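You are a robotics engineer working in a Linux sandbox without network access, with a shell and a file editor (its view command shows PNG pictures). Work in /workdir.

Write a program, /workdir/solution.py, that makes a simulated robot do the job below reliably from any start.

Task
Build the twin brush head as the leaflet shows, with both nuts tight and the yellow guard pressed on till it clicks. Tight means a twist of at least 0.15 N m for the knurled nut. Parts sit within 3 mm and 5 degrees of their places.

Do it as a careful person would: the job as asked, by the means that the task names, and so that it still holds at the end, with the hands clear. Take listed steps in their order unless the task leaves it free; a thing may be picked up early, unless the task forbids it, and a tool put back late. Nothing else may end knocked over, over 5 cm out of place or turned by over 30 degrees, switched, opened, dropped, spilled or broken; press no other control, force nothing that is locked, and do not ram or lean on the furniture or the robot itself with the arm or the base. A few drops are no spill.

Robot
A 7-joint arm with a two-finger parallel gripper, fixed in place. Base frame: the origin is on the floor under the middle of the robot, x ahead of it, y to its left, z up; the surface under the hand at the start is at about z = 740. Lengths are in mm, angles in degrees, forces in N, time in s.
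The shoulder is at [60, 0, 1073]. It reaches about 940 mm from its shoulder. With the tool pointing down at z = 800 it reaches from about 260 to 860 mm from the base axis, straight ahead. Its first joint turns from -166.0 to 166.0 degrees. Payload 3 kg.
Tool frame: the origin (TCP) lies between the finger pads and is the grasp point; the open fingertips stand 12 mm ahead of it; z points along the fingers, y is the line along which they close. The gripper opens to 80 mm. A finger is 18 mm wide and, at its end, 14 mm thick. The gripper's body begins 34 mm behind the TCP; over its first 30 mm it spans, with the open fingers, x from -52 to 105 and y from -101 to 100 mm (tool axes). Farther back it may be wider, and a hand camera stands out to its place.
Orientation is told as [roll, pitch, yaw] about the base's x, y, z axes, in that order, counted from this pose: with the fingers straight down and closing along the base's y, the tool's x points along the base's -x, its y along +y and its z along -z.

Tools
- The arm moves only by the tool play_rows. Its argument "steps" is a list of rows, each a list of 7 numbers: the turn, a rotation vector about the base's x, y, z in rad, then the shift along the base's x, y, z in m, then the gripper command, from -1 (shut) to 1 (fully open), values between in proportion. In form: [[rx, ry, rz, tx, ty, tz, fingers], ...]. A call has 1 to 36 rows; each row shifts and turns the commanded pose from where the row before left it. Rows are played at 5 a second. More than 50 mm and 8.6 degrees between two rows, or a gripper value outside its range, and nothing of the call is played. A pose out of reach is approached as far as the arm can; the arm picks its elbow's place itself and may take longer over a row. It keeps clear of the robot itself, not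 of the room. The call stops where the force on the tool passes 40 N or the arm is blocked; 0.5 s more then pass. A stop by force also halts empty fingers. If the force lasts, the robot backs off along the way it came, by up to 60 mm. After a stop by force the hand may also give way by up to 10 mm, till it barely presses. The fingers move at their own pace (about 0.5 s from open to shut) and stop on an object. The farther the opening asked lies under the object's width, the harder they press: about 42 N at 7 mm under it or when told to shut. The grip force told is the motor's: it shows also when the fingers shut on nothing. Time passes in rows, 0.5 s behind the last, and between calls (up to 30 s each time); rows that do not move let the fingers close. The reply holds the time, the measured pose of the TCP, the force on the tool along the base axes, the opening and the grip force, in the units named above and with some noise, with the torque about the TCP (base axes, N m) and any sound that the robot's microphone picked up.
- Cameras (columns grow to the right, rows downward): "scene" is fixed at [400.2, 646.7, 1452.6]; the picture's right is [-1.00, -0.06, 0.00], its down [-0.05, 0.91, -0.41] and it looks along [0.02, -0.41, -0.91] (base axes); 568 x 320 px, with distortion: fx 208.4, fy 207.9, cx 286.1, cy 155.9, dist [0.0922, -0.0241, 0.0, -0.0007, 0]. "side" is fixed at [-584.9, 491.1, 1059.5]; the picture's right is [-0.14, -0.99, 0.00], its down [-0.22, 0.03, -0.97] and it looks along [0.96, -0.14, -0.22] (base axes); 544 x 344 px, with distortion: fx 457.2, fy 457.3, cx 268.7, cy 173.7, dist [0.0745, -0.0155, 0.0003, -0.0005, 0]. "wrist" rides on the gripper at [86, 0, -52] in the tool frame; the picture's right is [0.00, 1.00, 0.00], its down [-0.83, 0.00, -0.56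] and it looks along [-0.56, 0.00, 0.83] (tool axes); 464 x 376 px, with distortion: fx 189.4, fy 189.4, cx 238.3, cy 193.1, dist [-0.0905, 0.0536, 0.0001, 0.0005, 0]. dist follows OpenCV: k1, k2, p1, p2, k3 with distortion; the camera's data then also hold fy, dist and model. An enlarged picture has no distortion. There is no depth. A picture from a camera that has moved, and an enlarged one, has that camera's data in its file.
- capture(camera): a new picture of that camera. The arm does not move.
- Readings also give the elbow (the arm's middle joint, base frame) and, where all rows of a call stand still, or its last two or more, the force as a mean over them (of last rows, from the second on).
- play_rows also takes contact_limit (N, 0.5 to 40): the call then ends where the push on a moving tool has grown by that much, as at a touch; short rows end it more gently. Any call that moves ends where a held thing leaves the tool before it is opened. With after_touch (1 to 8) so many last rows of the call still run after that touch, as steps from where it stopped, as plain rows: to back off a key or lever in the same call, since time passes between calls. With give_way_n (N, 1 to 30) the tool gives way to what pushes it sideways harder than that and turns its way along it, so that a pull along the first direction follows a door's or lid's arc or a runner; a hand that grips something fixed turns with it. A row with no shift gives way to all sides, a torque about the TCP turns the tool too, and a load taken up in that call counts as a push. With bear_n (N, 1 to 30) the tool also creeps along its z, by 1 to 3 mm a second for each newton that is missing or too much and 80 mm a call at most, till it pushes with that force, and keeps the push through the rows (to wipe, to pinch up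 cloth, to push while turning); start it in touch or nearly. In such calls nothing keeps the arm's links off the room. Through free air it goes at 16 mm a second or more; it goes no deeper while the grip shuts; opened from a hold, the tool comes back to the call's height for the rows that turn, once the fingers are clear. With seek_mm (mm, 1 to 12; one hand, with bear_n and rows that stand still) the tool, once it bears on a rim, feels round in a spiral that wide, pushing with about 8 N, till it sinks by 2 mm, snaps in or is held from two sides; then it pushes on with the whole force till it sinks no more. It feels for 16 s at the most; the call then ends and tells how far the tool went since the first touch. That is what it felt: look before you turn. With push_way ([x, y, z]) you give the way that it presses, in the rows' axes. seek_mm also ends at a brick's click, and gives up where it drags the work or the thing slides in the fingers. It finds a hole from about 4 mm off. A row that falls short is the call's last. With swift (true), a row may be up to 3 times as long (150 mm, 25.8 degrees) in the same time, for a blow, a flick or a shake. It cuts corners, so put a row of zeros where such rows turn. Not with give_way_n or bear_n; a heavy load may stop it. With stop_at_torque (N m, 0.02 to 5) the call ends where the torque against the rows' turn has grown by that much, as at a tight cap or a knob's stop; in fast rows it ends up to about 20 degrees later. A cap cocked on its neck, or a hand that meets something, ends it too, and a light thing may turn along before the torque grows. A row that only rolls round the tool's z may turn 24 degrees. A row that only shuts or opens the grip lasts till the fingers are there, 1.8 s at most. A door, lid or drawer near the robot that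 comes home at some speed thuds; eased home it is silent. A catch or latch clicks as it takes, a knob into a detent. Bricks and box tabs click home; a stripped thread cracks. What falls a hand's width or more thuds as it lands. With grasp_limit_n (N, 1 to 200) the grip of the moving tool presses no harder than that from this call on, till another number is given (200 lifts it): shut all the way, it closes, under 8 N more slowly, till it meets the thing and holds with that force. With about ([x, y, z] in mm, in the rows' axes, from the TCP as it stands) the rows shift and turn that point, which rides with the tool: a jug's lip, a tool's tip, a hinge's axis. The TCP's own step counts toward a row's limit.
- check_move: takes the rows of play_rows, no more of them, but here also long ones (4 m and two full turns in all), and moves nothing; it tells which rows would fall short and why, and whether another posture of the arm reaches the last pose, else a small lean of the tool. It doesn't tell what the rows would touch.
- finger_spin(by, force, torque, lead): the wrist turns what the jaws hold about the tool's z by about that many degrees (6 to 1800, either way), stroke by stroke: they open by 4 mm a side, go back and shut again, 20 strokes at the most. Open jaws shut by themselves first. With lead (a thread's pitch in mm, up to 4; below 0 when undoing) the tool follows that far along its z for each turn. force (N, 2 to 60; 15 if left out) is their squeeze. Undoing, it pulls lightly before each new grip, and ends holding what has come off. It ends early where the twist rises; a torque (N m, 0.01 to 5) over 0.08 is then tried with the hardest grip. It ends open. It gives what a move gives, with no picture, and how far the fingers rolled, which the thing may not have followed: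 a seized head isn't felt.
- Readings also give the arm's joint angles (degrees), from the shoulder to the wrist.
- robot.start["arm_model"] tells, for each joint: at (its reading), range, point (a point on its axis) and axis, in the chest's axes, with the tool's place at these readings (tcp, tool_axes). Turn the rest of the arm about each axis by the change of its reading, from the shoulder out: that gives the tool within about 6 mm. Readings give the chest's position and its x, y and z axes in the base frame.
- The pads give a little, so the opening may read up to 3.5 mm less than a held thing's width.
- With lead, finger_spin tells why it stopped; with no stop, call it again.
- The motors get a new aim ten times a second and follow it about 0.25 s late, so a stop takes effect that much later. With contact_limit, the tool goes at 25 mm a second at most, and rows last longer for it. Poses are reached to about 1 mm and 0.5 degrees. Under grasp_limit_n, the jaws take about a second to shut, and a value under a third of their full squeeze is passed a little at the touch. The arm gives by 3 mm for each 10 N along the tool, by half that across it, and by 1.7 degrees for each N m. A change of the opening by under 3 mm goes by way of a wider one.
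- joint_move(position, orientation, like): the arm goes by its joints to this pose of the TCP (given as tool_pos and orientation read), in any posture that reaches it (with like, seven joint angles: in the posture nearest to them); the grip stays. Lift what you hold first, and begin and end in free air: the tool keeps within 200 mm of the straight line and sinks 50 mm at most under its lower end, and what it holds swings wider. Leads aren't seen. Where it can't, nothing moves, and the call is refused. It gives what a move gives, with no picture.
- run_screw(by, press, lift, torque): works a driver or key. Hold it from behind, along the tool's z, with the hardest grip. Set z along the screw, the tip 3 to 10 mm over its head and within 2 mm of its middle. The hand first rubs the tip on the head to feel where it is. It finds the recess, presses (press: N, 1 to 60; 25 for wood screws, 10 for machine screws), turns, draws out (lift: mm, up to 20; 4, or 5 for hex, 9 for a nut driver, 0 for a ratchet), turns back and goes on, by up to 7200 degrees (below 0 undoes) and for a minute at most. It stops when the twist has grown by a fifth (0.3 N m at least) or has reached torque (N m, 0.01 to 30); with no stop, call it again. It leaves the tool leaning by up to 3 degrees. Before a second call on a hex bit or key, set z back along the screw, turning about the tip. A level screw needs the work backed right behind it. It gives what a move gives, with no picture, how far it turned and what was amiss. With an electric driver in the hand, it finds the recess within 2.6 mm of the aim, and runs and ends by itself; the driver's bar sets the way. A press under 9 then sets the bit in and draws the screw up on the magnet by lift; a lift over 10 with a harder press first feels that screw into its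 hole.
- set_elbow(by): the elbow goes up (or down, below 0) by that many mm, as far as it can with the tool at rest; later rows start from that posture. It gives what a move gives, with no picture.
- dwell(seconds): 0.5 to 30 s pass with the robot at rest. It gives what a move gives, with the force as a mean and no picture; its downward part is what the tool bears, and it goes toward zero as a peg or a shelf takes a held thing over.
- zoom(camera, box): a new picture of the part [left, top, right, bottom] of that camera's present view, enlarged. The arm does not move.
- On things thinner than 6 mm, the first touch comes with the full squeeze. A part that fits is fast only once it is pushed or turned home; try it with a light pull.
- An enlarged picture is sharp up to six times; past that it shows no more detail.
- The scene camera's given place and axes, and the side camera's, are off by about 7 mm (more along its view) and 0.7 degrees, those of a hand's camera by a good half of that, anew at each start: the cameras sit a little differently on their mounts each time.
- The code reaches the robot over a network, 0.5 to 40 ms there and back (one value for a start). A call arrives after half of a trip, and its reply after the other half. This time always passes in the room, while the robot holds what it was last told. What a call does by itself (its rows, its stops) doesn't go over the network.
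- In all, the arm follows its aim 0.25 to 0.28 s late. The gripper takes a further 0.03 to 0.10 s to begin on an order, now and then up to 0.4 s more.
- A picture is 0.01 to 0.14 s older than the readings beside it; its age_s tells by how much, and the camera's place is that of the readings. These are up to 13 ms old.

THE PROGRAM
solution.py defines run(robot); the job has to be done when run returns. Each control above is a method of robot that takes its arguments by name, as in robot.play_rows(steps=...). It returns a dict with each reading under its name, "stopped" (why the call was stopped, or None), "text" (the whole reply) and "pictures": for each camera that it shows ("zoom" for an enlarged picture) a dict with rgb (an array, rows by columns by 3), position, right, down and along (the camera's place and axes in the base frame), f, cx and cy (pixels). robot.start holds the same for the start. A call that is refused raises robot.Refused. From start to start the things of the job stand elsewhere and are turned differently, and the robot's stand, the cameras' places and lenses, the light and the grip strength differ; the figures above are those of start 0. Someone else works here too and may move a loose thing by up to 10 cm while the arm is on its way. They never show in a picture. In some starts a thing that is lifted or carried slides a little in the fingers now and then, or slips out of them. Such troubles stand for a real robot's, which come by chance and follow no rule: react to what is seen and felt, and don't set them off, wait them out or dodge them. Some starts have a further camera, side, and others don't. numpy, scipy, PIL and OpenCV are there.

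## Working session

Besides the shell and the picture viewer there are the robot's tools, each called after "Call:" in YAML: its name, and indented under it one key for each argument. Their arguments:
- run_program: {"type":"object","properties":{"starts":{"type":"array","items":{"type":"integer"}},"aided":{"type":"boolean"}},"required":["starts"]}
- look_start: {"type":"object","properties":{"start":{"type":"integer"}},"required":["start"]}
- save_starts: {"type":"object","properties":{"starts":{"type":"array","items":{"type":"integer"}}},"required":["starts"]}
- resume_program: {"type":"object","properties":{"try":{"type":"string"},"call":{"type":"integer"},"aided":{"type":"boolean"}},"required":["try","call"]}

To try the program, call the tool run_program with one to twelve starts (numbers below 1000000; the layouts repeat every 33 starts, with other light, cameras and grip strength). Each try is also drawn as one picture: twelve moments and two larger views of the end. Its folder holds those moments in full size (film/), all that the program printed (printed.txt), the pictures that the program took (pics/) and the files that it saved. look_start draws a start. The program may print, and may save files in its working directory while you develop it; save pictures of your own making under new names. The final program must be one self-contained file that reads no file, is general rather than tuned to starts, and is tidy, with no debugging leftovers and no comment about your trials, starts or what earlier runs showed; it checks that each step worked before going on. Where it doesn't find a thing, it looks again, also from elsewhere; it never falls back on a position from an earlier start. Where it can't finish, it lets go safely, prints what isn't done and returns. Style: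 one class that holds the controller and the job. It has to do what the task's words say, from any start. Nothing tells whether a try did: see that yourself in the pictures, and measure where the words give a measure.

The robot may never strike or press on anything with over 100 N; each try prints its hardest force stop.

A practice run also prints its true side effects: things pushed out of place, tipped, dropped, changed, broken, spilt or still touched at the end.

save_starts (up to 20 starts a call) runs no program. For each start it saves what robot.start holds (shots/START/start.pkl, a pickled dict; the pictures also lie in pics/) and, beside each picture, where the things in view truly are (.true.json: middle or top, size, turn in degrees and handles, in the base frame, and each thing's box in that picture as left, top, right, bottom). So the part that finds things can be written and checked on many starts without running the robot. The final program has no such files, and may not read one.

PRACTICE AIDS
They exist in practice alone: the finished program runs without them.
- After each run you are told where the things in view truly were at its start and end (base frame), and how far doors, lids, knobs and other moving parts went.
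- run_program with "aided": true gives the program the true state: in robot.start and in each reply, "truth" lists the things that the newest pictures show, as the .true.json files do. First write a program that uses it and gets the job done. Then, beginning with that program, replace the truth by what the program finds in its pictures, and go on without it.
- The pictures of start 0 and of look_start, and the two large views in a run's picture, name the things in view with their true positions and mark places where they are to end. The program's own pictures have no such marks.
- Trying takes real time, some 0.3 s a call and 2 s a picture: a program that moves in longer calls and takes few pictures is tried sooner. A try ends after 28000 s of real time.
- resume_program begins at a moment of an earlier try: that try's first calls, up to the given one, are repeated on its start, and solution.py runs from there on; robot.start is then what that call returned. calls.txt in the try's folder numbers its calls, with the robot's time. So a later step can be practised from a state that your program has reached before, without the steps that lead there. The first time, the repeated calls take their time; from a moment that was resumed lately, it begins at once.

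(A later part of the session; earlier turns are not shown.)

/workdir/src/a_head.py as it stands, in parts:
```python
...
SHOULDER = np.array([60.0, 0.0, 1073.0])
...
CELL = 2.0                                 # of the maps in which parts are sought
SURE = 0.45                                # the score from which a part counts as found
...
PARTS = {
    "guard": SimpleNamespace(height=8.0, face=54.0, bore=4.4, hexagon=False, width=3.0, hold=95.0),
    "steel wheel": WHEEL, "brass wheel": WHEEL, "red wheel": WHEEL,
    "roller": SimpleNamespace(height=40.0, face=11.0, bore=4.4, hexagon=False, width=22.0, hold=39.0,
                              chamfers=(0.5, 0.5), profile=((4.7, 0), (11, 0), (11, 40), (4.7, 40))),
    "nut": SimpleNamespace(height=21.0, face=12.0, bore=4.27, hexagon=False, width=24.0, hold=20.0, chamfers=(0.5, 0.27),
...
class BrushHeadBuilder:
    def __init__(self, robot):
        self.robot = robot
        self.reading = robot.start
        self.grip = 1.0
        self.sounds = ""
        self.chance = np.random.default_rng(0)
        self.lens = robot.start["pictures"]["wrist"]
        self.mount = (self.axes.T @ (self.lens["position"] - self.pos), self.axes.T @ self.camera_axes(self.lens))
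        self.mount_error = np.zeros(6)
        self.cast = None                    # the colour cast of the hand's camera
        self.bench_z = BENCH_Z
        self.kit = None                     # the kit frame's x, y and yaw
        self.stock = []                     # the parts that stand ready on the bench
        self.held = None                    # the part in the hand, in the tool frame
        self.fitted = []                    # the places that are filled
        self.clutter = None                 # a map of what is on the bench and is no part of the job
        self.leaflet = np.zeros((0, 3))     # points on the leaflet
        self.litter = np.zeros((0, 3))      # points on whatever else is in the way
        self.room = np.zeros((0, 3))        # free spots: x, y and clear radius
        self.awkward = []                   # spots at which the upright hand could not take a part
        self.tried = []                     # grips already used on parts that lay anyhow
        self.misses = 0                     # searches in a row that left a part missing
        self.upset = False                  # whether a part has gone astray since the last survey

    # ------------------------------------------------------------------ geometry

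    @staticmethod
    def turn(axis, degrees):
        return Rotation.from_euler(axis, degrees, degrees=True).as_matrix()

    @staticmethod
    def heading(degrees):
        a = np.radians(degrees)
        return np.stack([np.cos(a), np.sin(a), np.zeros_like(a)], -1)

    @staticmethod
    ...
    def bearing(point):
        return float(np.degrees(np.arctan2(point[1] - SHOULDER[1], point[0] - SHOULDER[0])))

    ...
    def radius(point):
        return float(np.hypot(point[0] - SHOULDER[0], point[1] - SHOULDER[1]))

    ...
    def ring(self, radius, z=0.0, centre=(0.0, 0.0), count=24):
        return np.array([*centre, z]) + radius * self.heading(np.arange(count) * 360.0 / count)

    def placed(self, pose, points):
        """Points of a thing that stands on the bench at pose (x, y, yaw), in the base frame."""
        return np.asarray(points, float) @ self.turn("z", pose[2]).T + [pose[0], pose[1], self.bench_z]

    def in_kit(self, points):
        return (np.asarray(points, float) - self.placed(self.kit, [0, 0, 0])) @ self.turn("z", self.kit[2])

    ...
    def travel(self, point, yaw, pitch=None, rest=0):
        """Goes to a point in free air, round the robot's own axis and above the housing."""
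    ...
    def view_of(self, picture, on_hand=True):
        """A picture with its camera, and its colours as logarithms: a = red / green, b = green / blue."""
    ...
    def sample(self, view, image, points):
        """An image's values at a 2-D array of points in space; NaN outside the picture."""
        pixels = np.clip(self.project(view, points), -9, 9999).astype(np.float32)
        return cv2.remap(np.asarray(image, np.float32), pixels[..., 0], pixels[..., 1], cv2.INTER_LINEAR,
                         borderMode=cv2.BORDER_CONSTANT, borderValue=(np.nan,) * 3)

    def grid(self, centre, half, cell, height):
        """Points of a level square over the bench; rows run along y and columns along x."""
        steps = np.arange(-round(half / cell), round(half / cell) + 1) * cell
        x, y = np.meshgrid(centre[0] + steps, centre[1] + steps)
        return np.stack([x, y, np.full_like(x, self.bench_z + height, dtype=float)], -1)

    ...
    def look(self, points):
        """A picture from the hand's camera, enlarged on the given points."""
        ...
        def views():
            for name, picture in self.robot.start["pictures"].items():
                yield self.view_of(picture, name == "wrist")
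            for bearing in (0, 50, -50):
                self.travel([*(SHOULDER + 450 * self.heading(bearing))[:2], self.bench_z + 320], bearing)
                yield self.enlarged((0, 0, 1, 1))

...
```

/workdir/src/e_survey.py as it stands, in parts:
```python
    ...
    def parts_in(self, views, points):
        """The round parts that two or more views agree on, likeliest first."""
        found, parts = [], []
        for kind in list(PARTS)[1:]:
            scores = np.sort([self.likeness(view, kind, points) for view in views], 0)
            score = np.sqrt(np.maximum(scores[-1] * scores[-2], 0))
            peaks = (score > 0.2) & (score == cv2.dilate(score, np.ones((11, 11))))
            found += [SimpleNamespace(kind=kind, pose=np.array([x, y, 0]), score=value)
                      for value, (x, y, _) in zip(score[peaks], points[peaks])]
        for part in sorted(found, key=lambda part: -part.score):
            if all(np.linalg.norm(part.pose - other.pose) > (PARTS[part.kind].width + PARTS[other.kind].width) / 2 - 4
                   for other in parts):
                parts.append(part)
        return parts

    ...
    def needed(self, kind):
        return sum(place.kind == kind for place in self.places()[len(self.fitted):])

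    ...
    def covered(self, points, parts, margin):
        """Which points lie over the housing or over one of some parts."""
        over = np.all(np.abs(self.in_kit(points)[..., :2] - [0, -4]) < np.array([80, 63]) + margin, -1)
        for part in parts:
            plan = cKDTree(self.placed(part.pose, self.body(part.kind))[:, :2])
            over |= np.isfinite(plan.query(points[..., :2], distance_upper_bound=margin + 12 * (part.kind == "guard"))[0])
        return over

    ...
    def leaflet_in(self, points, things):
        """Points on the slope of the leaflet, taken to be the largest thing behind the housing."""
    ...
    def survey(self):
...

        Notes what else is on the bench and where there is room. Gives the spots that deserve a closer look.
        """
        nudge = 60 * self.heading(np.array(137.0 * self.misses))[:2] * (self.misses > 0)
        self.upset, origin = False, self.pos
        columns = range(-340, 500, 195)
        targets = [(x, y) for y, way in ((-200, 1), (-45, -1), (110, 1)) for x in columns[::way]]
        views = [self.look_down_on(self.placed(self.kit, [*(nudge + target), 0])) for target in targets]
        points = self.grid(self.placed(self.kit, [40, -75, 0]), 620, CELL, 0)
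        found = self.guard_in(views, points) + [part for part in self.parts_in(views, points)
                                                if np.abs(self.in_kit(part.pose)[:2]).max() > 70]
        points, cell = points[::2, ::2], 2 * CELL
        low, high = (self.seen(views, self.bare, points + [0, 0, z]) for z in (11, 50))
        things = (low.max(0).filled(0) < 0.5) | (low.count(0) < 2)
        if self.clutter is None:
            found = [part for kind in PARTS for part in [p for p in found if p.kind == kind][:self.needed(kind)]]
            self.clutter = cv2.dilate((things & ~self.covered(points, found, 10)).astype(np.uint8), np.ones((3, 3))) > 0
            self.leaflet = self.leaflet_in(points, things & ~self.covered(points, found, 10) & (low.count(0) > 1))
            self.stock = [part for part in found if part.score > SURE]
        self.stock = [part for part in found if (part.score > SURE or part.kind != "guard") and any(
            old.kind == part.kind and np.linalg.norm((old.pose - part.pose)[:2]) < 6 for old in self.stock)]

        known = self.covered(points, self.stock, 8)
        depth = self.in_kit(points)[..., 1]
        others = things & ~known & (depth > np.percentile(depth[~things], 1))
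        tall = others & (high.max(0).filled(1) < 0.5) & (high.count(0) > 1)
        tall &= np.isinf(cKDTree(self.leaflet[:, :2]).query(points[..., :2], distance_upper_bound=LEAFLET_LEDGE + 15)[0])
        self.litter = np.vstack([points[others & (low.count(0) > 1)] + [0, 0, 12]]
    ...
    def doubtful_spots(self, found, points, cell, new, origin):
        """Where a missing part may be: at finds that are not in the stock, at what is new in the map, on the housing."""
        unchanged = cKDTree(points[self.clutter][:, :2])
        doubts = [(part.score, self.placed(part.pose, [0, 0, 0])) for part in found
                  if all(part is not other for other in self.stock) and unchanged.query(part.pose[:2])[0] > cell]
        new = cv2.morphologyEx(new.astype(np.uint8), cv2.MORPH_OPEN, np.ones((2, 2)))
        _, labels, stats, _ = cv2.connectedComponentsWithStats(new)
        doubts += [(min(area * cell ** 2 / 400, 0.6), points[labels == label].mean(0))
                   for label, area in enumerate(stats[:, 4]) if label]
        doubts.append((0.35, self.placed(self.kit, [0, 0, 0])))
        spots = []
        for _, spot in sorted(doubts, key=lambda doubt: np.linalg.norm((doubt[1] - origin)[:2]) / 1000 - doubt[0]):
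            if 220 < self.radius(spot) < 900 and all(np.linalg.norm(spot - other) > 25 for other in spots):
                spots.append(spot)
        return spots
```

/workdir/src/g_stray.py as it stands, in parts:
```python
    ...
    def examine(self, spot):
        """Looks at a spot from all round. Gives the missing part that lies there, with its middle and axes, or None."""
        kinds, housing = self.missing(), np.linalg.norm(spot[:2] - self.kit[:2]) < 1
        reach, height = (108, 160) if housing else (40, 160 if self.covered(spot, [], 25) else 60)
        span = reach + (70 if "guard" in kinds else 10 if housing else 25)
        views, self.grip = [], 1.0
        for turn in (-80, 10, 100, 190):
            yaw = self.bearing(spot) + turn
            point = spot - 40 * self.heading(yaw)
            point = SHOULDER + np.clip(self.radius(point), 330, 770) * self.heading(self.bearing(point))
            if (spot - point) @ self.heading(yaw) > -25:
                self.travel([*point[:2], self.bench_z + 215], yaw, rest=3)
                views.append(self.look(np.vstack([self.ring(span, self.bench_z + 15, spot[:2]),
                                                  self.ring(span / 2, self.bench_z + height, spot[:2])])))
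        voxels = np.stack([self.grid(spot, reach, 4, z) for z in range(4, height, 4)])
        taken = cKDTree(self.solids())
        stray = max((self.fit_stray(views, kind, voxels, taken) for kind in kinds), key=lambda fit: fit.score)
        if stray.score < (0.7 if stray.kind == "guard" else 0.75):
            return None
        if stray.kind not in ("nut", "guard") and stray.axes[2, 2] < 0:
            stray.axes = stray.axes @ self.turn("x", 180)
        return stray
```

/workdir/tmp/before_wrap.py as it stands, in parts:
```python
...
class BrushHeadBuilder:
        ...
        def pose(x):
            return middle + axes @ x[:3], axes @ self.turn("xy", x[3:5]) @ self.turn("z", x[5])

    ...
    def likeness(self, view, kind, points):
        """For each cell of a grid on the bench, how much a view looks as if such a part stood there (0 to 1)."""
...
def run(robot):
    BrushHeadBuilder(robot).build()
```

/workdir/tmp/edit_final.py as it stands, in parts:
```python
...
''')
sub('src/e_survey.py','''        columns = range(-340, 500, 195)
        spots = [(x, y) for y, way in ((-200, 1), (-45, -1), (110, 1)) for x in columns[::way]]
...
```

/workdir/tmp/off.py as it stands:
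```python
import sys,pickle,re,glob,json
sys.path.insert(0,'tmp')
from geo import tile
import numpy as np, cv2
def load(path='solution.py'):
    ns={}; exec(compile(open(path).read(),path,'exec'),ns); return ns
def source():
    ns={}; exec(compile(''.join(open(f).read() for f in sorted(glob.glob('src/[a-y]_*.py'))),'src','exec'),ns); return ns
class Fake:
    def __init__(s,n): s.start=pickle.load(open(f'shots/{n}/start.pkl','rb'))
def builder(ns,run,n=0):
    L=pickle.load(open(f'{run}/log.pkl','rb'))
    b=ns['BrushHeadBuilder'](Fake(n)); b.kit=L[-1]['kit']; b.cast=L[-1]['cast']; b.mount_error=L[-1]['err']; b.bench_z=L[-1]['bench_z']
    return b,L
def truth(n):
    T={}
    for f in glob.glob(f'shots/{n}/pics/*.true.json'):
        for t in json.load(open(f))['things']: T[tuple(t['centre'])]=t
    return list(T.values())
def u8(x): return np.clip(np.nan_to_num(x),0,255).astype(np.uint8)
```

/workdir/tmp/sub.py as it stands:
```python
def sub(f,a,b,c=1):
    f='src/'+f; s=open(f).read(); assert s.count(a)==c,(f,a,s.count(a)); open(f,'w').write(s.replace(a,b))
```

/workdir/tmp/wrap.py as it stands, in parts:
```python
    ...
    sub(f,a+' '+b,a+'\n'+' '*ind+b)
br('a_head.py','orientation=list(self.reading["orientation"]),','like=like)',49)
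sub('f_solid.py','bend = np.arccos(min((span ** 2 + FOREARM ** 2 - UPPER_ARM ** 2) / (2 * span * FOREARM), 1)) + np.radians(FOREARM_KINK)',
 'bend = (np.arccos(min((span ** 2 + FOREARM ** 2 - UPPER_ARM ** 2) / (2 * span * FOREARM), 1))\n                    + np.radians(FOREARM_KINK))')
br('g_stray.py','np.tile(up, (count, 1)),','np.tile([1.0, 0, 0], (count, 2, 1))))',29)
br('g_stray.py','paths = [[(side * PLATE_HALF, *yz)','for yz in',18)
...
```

```bash
cd /workdir && ls -d runs/*/log.pkl | awk -F/ '{print $2}' | tr '\n' ' '; nproc; df -h /workdir | tail -1; cat > tmp/sv.py <<'EOF'
import sys; sys.path.insert(0,'tmp')
from off import *
from multiprocessing import Pool
np.set_printoptions(suppress=True,precision=2,linewidth=200)
ns=source(); globals().update({k:v for k,v in ns.items() if k.isupper()})
KIND={'steel wire wheel':'steel wheel','spacer collar':'collar','brass wire wheel':'brass wheel','red nylon wheel':'red wheel','guide roller':'roller','knurled nut':'nut'}
def job(run):
    cv2.setNumThreads(1)
    n=int(run.split('start')[1])%33
    b,L=builder(ns,run)
    idx=[i for i,l in enumerate(L) if l['tag']=='survey'][:15]
    if len(idx)<15 or idx[-1]-idx[0]!=14: return None
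    l=L[idx[0]]; b.kit,b.mount_error,b.bench_z,b.cast=l['kit'],l['err'],l['bench_z'],l['cast']
    V=[b.view_of(L[i]['pic']) for i in idx]
    P=b.grid(b.placed(b.kit,[40,-75,0]),620,2,0)
    out=[]
    for kind in list(PARTS)[1:]:
        S=np.array([b.likeness(v,kind,P) for v in V]); s=np.sort(S,0); score=np.sqrt(np.maximum(s[-1]*s[-2],0))
        peaks=(score>.2)&(score==cv2.dilate(score,np.ones((11,11))))
        for r,c in zip(*np.nonzero(peaks)):
            p=P[r,c]+[0,0,PARTS[kind].height]
            ins=np.array([np.isfinite(b.sample(v,v.light,(p+b.ring(PARTS[kind].width/2,count=8))[None])).all() for v in V])
            out.append((kind,p[:2],float(score[r,c]),S[:,r,c],ins,np.abs(b.in_kit(p)[:2]).max()))
    return run,n,out
if __name__=='__main__':
    runs=sorted(r[:-8] for r in glob.glob('runs/0[23]*/log.pkl'))
    with Pool(4) as p: R=[r for r in p.map(job,runs,1) if r]
    pickle.dump(R,open('tmp/sv.pkl','wb')); print(len(R))
EOF
timeout 570 python3 tmp/sv.py
```

```text
004_start0 005_start0 006_start0 007_start0 007_start1 007_start3 007_start4 008_start0 008_start5 009_start0 010_start10 010_start12 010_start14 010_start3 010_start6 010_start9 011_start0 012_start0 013_start0 014_start0 014_start2 014_start5 014_start7 015_start0 015_start4 016_start1 016_start12 016_start3 016_start6 016_start8 016_start9 017_start10 017_start11 017_start13 017_start14 017_start15 017_start2 017_start5 017_start7 018_start1 018_start10 018_start11 018_start2 018_start3 018_start5 018_start7 018_start8 020_start11 020_start12 020_start2 020_start3 020_start4 020_start5 020_start6 020_start8 021_start11 021_start8 022_start11 022_start4 023_start13 023_start14 023_start15 023_start16 023_start17 023_start18 023_start19 023_start9 024_start13 024_start15 025_start0 025_start12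 025_start15 025_start17 025_start18 025_start19 025_start5 025_start6 028_start2 028_start9 030_start21 030_start33 030_start34 030_start36 030_start37 030_start39 030_start40 030_start41 030_start43 030_start44 030_start47 030_start49 2
/dev/vda        252G  9.9G   72G  13% /
44
```

```bash
cd /workdir && cat > tmp/sv2.py <<'EOF'
import sys; sys.path.insert(0,'tmp')
from off import *
np.set_printoptions(suppress=True,precision=2,linewidth=200)
ns=source(); globals().update({k:v for k,v in ns.items() if k.isupper()})
KIND={'steel wire wheel':'steel wheel','spacer collar':'collar','brass wire wheel':'brass wheel','red nylon wheel':'red wheel','guide roller':'roller','knurled nut':'nut'}
R=pickle.load(open('tmp/sv.pkl','rb'))
TR=[];FA=[]
for run,n,out in R:
    if n>19: continue
    T=[(KIND[t['name']],np.array(t['centre'][:2])) for t in truth(n) if t['name'] in KIND]
    for kind,p,score,S,ins,d in out:
        if d<70: continue
        true=any(k==kind and np.linalg.norm(p-c)<7 for k,c in T)
        near=min((np.linalg.norm(p-c),k) for k,c in T)
        (TR if true else FA).append((run[5:],kind,p,round(score,2),round(float(S.sum()),2),int(ins.sum()),round(float(S.sum()/max(ins.sum(),2)),2),round(near[0]),near[1]))
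print(len(TR),len(FA))
for kind in list(PARTS)[1:]:
    t=np.array([x[3:7] for x in TR if x[1]==kind]); print(kind,len(t),'min',t.min(0),'p5',np.percentile(t,5,axis=0),'med',np.median(t,0))
for x in sorted(FA,key=lambda x:-x[3])[:45]: print(*x)
EOF
python3 tmp/sv2.py
```

```text
688 124
steel wheel 86 min [0.98 2.9  3.   0.92] p5 [0.98 3.74 3.   0.95] med [0.99 4.73 4.   1.04]
brass wheel 86 min [0.37 1.02 2.   0.34] p5 [0.48 1.62 3.   0.53] med [0.88 3.44 4.   0.82]
red wheel 86 min [0.34 1.22 3.   0.24] p5 [0.52 2.05 3.   0.44] med [0.92 3.21 4.   0.8 ]
roller 86 min [0.87 1.77 2.   0.83] p5 [0.9  2.75 2.25 0.86] med [0.96 3.91 4.   0.96]
nut 86 min [0.74 1.66 2.   0.7 ] p5 [0.84 2.13 2.   0.74] med [0.99 3.97 4.   0.94]
collar 258 min [0.76 2.02 2.   0.52] p5 [0.89 2.59 3.   0.72] med [0.98 3.86 5.   0.88]
030_start36 nut [553.21 614.34] 0.95 1.9 5 0.38 15 roller
020_start4 nut [298.05 208.46] 0.93 1.86 3 0.62 9 roller
030_start43 nut [ 594.86 -569.01] 0.93 1.87 4 0.47 13 roller
020_start3 nut [554.97 614.  ] 0.92 1.84 5 0.37 15 roller
022_start4 nut [298.07 208.41] 0.92 1.84 3 0.61 9 roller
020_start8 nut [562.18 436.96] 0.88 1.77 7 0.25 12 roller
021_start8 nut [562.11 437.02] 0.88 1.76 7 0.25 12 roller
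030_start37 nut [297.8  209.29] 0.88 1.75 3 0.58 10 roller
020_start12 nut [413.51 -33.24] 0.87 1.78 4 0.45 4 roller
023_start16 nut [ 423.61 -606.17] 0.86 1.71 5 0.34 9 roller
030_start37 nut [371.8   75.29] 0.86 1.77 5 0.35 4 roller
030_start49 nut [ 423.44 -606.69] 0.86 1.72 5 0.34 9 roller
020_start12 nut [377.51  84.76] 0.85 1.71 4 0.43 9 roller
025_start12 nut [377.54  84.67] 0.85 1.7 4 0.43 9 roller
020_start3 nut [424.97 608.  ] 0.84 1.68 6 0.28 9 roller
020_start4 roller [424.05 192.46] 0.84 1.71 4 0.43 9 nut
022_start4 roller [424.07 192.41] 0.84 1.72 4 0.43 9 nut
025_start12 nut [413.54 -33.33] 0.84 1.71 4 0.43 4 roller
022_start4 nut [374.07  74.41] 0.83 1.71 5 0.34 3 roller
030_start37 roller [423.8  193.29] 0.82 1.68 4 0.42 8 nut
020_start4 nut [374.05  74.46] 0.8 1.66 5 0.33 2 roller
020_start4 nut [374.05  88.46] 0.8 1.64 5 0.33 13 roller
022_start4 nut [374.07  88.41] 0.79 1.61 5 0.32 13 roller
030_start37 nut [371.8   89.29] 0.79 1.62 5 0.32 14 roller
025_start18 nut [719.3  157.41] 0.78 1.6 6 0.27 8 roller
030_start36 nut [425.21 608.34] 0.77 1.56 6 0.26 10 roller
020_start8 nut [466.18 388.96] 0.76 1.54 4 0.38 1 roller
030_start44 nut [830.53 138.69] 0.76 1.53 5 0.31 18 roller
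021_start8 nut [466.11 391.02] 0.75 1.56 6 0.26 1 roller
030_start43 roller [ 478.86 -499.01] 0.75 1.52 6 0.25 6 nut
023_start18 nut [719.29 157.39] 0.74 1.52 6 0.25 8 roller
030_start47 nut [550.17 339.25] 0.71 1.45 5 0.29 7 roller
023_start16 roller [ 511.61 -390.17] 0.7 1.41 6 0.23 5 nut
022_start11 nut [829.73 137.51] 0.69 1.38 5 0.28 16 roller
020_start11 nut [829.73 137.54] 0.68 1.37 5 0.27 16 roller
030_start40 nut [ 311.66 -509.28] 0.67 1.35 6 0.23 2 roller
030_start49 roller [ 511.44 -390.69] 0.66 1.33 6 0.22 5 nut
030_start41 nut [553.73 444.77] 0.64 1.32 5 0.26 5 roller
030_start34 nut [560.48 232.77] 0.63 1.37 6 0.23 4 roller
030_start41 nut [465.73 390.77] 0.63 1.38 4 0.35 1 roller
023_start15 nut [758.32 215.64] 0.62 1.27 5 0.25 11 roller
023_start14 nut [549.93 339.43] 0.61 1.33 5 0.27 7 roller
030_start40 roller [ 229.66 -583.28] 0.61 1.24 5 0.25 3 nut
021_start11 nut [829.69 137.62] 0.6 1.26 5 0.25 17 roller
024_start15 nut [758.33 215.61] 0.58 1.2 5 0.24 11 roller
```

```bash
cd /workdir && cat >> tmp/sv2.py <<'EOF'
print('far ones')
for x in sorted(FA,key=lambda x:-x[3]):
    if x[7]>18: print(*x)
bad=0
for run,n,out in R:
    if n>19: continue
    T=[(KIND[t['name']],np.array(t['centre'][:2])) for t in truth(n) if t['name'] in KIND]
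    parts=[]
    for o in sorted(out,key=lambda o:-o[3].sum()):
        if all(np.linalg.norm(o[1]-q[1])>(PARTS[o[0]].width+PARTS[q[0]].width)/2-4 for q in parts): parts.append(o)
    parts=[o for o in parts if o[5]>70]
    wrong=[(o[0],o[1],round(o[2],2)) for o in parts if not any(k==o[0] and np.linalg.norm(o[1]-c)<7 for k,c in T)]
    if wrong or len(parts)!=16: print(run,len(parts),wrong)
EOF
python3 tmp/sv2.py | sed -n '/far ones/,$p'
```

```text
far ones
024_start13 collar [ 116.41 1090.64] 0.39 0.78 3 0.26 307 brass wheel
023_start13 collar [ 116.34 1090.67] 0.37 0.75 3 0.25 307 brass wheel
021_start8 collar [  42.11 1093.02] 0.33 0.66 3 0.22 292 red wheel
023_start13 collar [  64.34 1040.67] 0.31 0.62 2 0.31 262 brass wheel
020_start8 collar [  40.18 1092.96] 0.3 0.62 3 0.21 293 red wheel
023_start13 collar [ 178.34 1080.67] 0.3 0.63 3 0.21 303 brass wheel
024_start13 collar [  64.41 1040.64] 0.29 0.58 2 0.29 262 brass wheel
020_start8 collar [  -9.82 1040.96] 0.26 0.51 2 0.26 266 red wheel
024_start13 collar [ 178.41 1080.64] 0.26 0.54 3 0.18 303 brass wheel
030_start41 collar [  -8.27 1038.77] 0.26 0.52 2 0.26 263 red wheel
021_start8 collar [  -9.89 1041.02] 0.25 0.49 2 0.25 266 red wheel
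023_start14 nut [783.93 175.43] 0.25 0.51 2 0.25 231 collar
020_start11 nut [ 727.73 -430.46] 0.24 0.49 2 0.24 261 collar
021_start11 nut [ 727.69 -430.38] 0.24 0.49 2 0.24 261 collar
022_start11 nut [ 727.73 -430.49] 0.24 0.48 2 0.24 261 collar
025_start0 nut [820.53 139.61] 0.24 0.49 2 0.25 265 nut
030_start34 steel wheel [656.48 490.77] 0.24 0.51 2 0.26 103 collar
024_start13 steel wheel [744.41 570.64] 0.23 0.68 3 0.23 141 collar
030_start41 collar [  41.73 1086.77] 0.23 0.48 3 0.16 286 red wheel
020_start8 nut [822.18 212.96] 0.22 0.43 2 0.22 270 collar
023_start13 steel wheel [744.34 570.67] 0.22 0.68 3 0.23 141 collar
020_start8 collar [ 104.18 1082.96] 0.21 0.45 3 0.15 270 red wheel
021_start8 nut [820.11 211.02] 0.21 0.43 2 0.21 269 collar
023_start13 roller [874.34 212.67] 0.21 0.47 2 0.24 281 nut
023_start16 nut [ 245.61 -784.17] 0.21 0.43 2 0.21 247 roller
023_start18 steel wheel [801.29 437.39] 0.21 0.48 3 0.16 79 collar
024_start13 roller [874.41 212.64] 0.21 0.47 2 0.23 281 nut
025_start18 steel wheel [801.3  437.41] 0.21 0.49 3 0.16 79 collar
030_start43 steel wheel [ 714.86 -315.01] 0.21 0.43 2 0.22 131 roller
030_start44 steel wheel [900.53 708.69] 0.21 0.44 2 0.22 333 steel wheel
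023_start15 nut [892.32  69.64] 0.2 0.41 2 0.2 208 roller
023_start17 steel wheel [671.13 525.65] 0.2 0.54 2 0.27 126 collar
030_start33 nut [822.31 139.9 ] 0.2 0.41 2 0.21 266 nut
030_start44 nut [ 730.53 -431.31] 0.2 0.41 2 0.2 263 collar
030_start47 steel wheel [702.17 479.25] 0.2 0.45 2 0.22 110 collar
030_start49 collar [1073.44   43.31] 0.2 0.44 2 0.22 267 brass wheel
runs/020_start11 17 [('nut', array([ 727.73, -430.46]), 0.24)]
runs/020_start8 20 [('collar', array([  40.18, 1092.96]), 0.3), ('collar', array([  -9.82, 1040.96]), 0.26), ('collar', array([ 104.18, 1082.96]), 0.21), ('nut', array([822.18, 212.96]), 0.22)]
runs/021_start11 17 [('nut', array([ 727.69, -430.38]), 0.24)]
runs/021_start8 19 [('collar', array([  42.11, 1093.02]), 0.33), ('collar', array([  -9.89, 1041.02]), 0.25), ('nut', array([820.11, 211.02]), 0.21)]
runs/022_start11 17 [('nut', array([ 727.73, -430.49]), 0.24)]
runs/023_start13 21 [('collar', array([ 116.34, 1090.67]), 0.37), ('steel wheel', array([744.34, 570.67]), 0.22), ('collar', array([ 178.34, 1080.67]), 0.3), ('collar', array([  64.34, 1040.67]), 0.31), ('roller', array([874.34, 212.67]), 0.21)]
runs/023_start14 17 [('nut', array([783.93, 175.43]), 0.25)]
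runs/023_start15 17 [('nut', array([892.32,  69.64]), 0.2)]
runs/023_start16 17 [('nut', array([ 245.61, -784.17]), 0.21)]
runs/023_start17 17 [('steel wheel', array([671.13, 525.65]), 0.2)]
runs/023_start18 17 [('steel wheel', array([801.29, 437.39]), 0.21)]
runs/024_start13 21 [('collar', array([ 116.41, 1090.64]), 0.39), ('steel wheel', array([744.41, 570.64]), 0.23), ('collar', array([  64.41, 1040.64]), 0.29), ('collar', array([ 178.41, 1080.64]), 0.26), ('roller', array([874.41, 212.64]), 0.21)]
runs/025_start0 17 [('nut', array([820.53, 139.61]), 0.24)]
runs/025_start18 17 [('steel wheel', array([801.3 , 437.41]), 0.21)]
runs/030_start33 17 [('nut', array([822.31, 139.9 ]), 0.2)]
runs/030_start34 17 [('steel wheel', array([656.48, 490.77]), 0.24)]
runs/030_start41 18 [('collar', array([  -8.27, 1038.77]), 0.26), ('collar', array([  41.73, 1086.77]), 0.23)]
runs/030_start43 17 [('steel wheel', array([ 714.86, -315.01]), 0.21)]
runs/030_start44 18 [('steel wheel', array([900.53, 708.69]), 0.21), ('nut', array([ 730.53, -431.31]), 0.2)]
runs/030_start47 17 [('steel wheel', array([702.17, 479.25]), 0.2)]
runs/030_start49 17 [('collar', array([1073.44,   43.31]), 0.2)]
```

```bash
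cd /workdir && cp -r src tmp/src_bak_031 && cat > tmp/ed1.py <<'EOF'
import sys; sys.path.insert(0,'tmp')
from sub import sub
sub('e_survey.py','''        """The round parts that two or more views agree on, likeliest first."""''','''        """The round parts that two or more views agree on, those with the most support from all views first."""''')
sub('e_survey.py','''            found += [SimpleNamespace(kind=kind, pose=np.array([x, y, 0]), score=value)
                      for value, (x, y, _) in zip(score[peaks], points[peaks])]
        for part in sorted(found, key=lambda part: -part.score):''','''            found += [SimpleNamespace(kind=kind, pose=np.array([x, y, 0]), score=value, support=support)
                      for value, support, (x, y, _) in zip(score[peaks], scores.sum(0)[peaks], points[peaks])]
        for part in sorted(found, key=lambda part: -part.support):''')
sub('e_survey.py','''        points = self.grid(self.placed(self.kit, [40, -75, 0]), 620, CELL, 0)
''','''        if self.clutter is None:
            self.map_centre = self.placed(self.kit, [40, -75, 0])
        points = self.grid(self.map_centre, 620, CELL, 0)
''')
sub('e_survey.py','''            found = [part for kind in PARTS for part in [p for p in found if p.kind == kind][:self.needed(kind)]]
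            self.clutter = cv2.dilate((things & ~self.covered(points, found, 10)).astype(np.uint8), np.ones((3, 3))) > 0
            self.leaflet = self.leaflet_in(points, things & ~self.covered(points, found, 10) & (low.count(0) > 1))
            self.stock = [part for part in found if part.score > SURE]
''','''            chosen = [part for kind in PARTS for part in [p for p in found if p.kind == kind][:self.needed(kind)]]
            self.clutter = cv2.dilate((things & ~self.covered(points, chosen, 10)).astype(np.uint8), np.ones((3, 3))) > 0
            self.leaflet = self.leaflet_in(points, things & ~self.covered(points, chosen, 10) & (low.count(0) > 1))
            self.stock = [part for part in chosen if part.score > SURE]
''')
sub('e_survey.py','''                  if all(part is not other for other in self.stock) and unchanged.query(part.pose[:2])[0] > cell]''',
'''                  if all(part is not other for other in self.stock)
                  and (part.score > SURE or unchanged.query(part.pose[:2])[0] > cell)]''')
sub('a_head.py','''        self.clutter = None                 # a map of what is on the bench and is no part of the job
''','''        self.clutter = None                 # a map of what is on the bench and is no part of the job
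        self.map_centre = None
''')
sub('g_stray.py','''        span = reach + (70 if "guard" in kinds else 10 if housing else 25)
        views, self.grip = [], 1.0
        for turn in (-80, 10, 100, 190):
            yaw = self.bearing(spot) + turn
            point = spot - 40 * self.heading(yaw)
            point = SHOULDER + np.clip(self.radius(point), 330, 770) * self.heading(self.bearing(point))
            if (spot - point) @ self.heading(yaw) > -25:
                self.travel([*point[:2], self.bench_z + 215], yaw, rest=3)
                views.append(self.look(np.vstack([self.ring(span, self.bench_z + 15, spot[:2]),
                                                  self.ring(span / 2, self.bench_z + height, spot[:2])])))
''','''        views = self.look_round(spot, reach + (70 if "guard" in kinds else 10 if housing else 25), height)
''')
sub('a_head.py','''    @staticmethod
    def ramp(''','''    def look_round(self, spot, span, height):
        """Pictures of a spot on the bench from up to four sides, taken with the hand empty."""
        views, self.grip = [], 1.0
        for turn in (-80, 10, 100, 190):
            yaw = self.bearing(spot) + turn
            point = spot - 40 * self.heading(yaw)
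            point = SHOULDER + np.clip(self.radius(point), 330, 770) * self.heading(self.bearing(point))
            if (spot - point) @ self.heading(yaw) > -25:
                self.travel([*point[:2], self.bench_z + 215], yaw, rest=3)
                views.append(self.look(np.vstack([self.ring(span, self.bench_z + 15, spot[:2]),
                                                  self.ring(span / 2, self.bench_z + height, spot[:2])])))
        return views

    @staticmethod
    def ramp(''')
EOF
python3 tmp/ed1.py && cat > tmp/hlist.py <<'EOF'
import sys; sys.path.insert(0,'tmp')
from off import *
out=[]
for f in sorted(glob.glob('runs/0[123]*/log.pkl')):
    try: L=pickle.load(open(f,'rb'))
    except Exception as e: continue
    for i,l in enumerate(L):
        if 'spot' in l and 'state' in l and np.linalg.norm(l['spot'][:2]-l['kit'][:2])<1 and l['views']>=3:
            out.append(dict(run=f[5:-8],i=i,pics=[x['pic'] for x in L[i:i+l['views']]],fitted=l['state']['fitted'],kit=l['kit'],err=l['err'],cast=l['cast'],bench_z=l['bench_z']))
            print(f[5:-8],i,len(l['state']['fitted']),l['views'],out[-1]['pics'][0]['rgb'].shape,round(out[-1]['pics'][0]['f']),end=' | ')
pickle.dump(out,open('tmp/hviews.pkl','wb'))
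EOF
python3 tmp/hlist.py
```

```text
018_start1 23 0 4 (380, 464, 3) 346 | 018_start11 181 1 4 (380, 464, 3) 341 | 018_start2 67 0 4 (380, 464, 3) 335 | 018_start2 181 12 4 (380, 464, 3) 338 | 018_start2 265 12 4 (380, 464, 3) 337 | 018_start2 288 12 4 (380, 464, 3) 337 | 018_start2 368 12 4 (380, 464, 3) 337 | 018_start2 411 12 4 (380, 464, 3) 338 | 018_start2 454 12 4 (380, 464, 3) 336 | 018_start2 477 12 4 (380, 464, 3) 190 | 018_start2 508 12 4 (380, 464, 3) 414 | 018_start3 37 0 4 (380, 464, 3) 337 | 018_start3 67 0 4 (380, 464, 3) 339 | 018_start3 98 1 4 (380, 464, 3) 340 | 018_start3 166 10 4 (380, 464, 3) 339 | 018_start3 196 10 4 (380, 464, 3) 338 | 018_start3 222 10 4 (380, 464, 3) 337 | 018_start3 256 10 4 (380, 464, 3) 339 | 018_start3 278 10 4 (380, 464, 3) 338 | 018_start3 300 10 4 (380, 464, 3) 341 | 018_start3 330 10 4 (380, 464, 3) 338 | 018_start3 360 10 4 (380, 464, 3) 340 | 018_start5 112 6 4 (380, 464, 3) 340 | 018_start5 193 12 4 (380, 464, 3) 340 | 018_start5 262 12 4 (380, 464, 3) 338 | 018_start5 305 12 4 (380, 464, 3) 334 | 018_start5 374 12 4 (380, 464, 3) 335 | 018_start5 409 12 4 (380, 464, 3) 338 | 018_start5 432 12 4 (380, 464, 3) 336 | 018_start5 477 12 4 (380, 464, 3) 337 | 018_start5 512 12 4 (380, 464, 3) 337 | 018_start7 48 1 4 (380, 464, 3) 333 | 018_start8 30 0 4 (380, 464, 3) 342 | 018_start8 137 12 4 (380, 464, 3) 342 | 018_start8 197 12 4 (380, 464, 3) 342 | 018_start8 291 12 4 (380, 464, 3) 442 | 018_start8 359 12 4 (380, 464, 3) 224 | 018_start8 406 12 4 (380, 464, 3) 342 | 018_start8 452 12 4 (380, 464, 3) 343 | 018_start8 493 12 4 (380, 464, 3) 342 | 018_start8 567 12 4 (380, 464, 3) 340 | 020_start11 128 15 4 (380, 464, 3) 344 | 020_start2 120 13 4 (380, 464, 3) 335 | 020_start3 146 13 4 (380, 464, 3) 336 | 020_start3 165 13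 4 (380, 464, 3) 343 | 020_start4 23 0 4 (380, 464, 3) 351 | 020_start4 61 0 4 (380, 464, 3) 350 | 020_start4 144 2 4 (380, 464, 3) 345 | 020_start4 195 10 4 (380, 464, 3) 344 | 020_start4 253 12 4 (380, 464, 3) 345 | 020_start4 331 16 4 (380, 464, 3) 244 | 020_start5 46 1 4 (380, 464, 3) 334 | 020_start5 164 12 4 (380, 464, 3) 336 | 020_start6 157 13 4 (380, 464, 3) 346 | 023_start15 98 13 4 (380, 464, 3) 334 | 025_start6 107 10 4 (380, 464, 3) 351 | 030_start36 23 0 4 (380, 464, 3) 345 | 030_start36 88 8 4 (380, 464, 3) 346 | 030_start36 128 13 4 (380, 464, 3) 347 | 030_start36 151 13 4 (380, 464, 3) 347 | 030_start36 178 13 4 (380, 464, 3) 346 | 030_start36 197 13 4 (380, 464, 3) 346 | 030_start36 232 13 4 (380, 464, 3) 346 | 030_start36 251 13 4 (380, 464, 3) 346 | 030_start37 23 0 4 (380, 464, 3) 339 | 030_start41 23 0 4 (380, 464, 3) 325 | 030_start43 23 0 4 (380, 464, 3) 340 | 030_start43 104 13 4 (380, 464, 3) 341 | 030_start43 112 13 4 (380, 464, 3) 337 | 030_start43 236 13 4 (380, 464, 3) 340 | 030_start43 264 13 4 (380, 464, 3) 340 | 030_start43 287 13 4 (380, 464, 3) 340 | 030_start43 314 13 4 (380, 464, 3) 340 | 030_start43 337 13 4 (380, 464, 3) 339 | 
```

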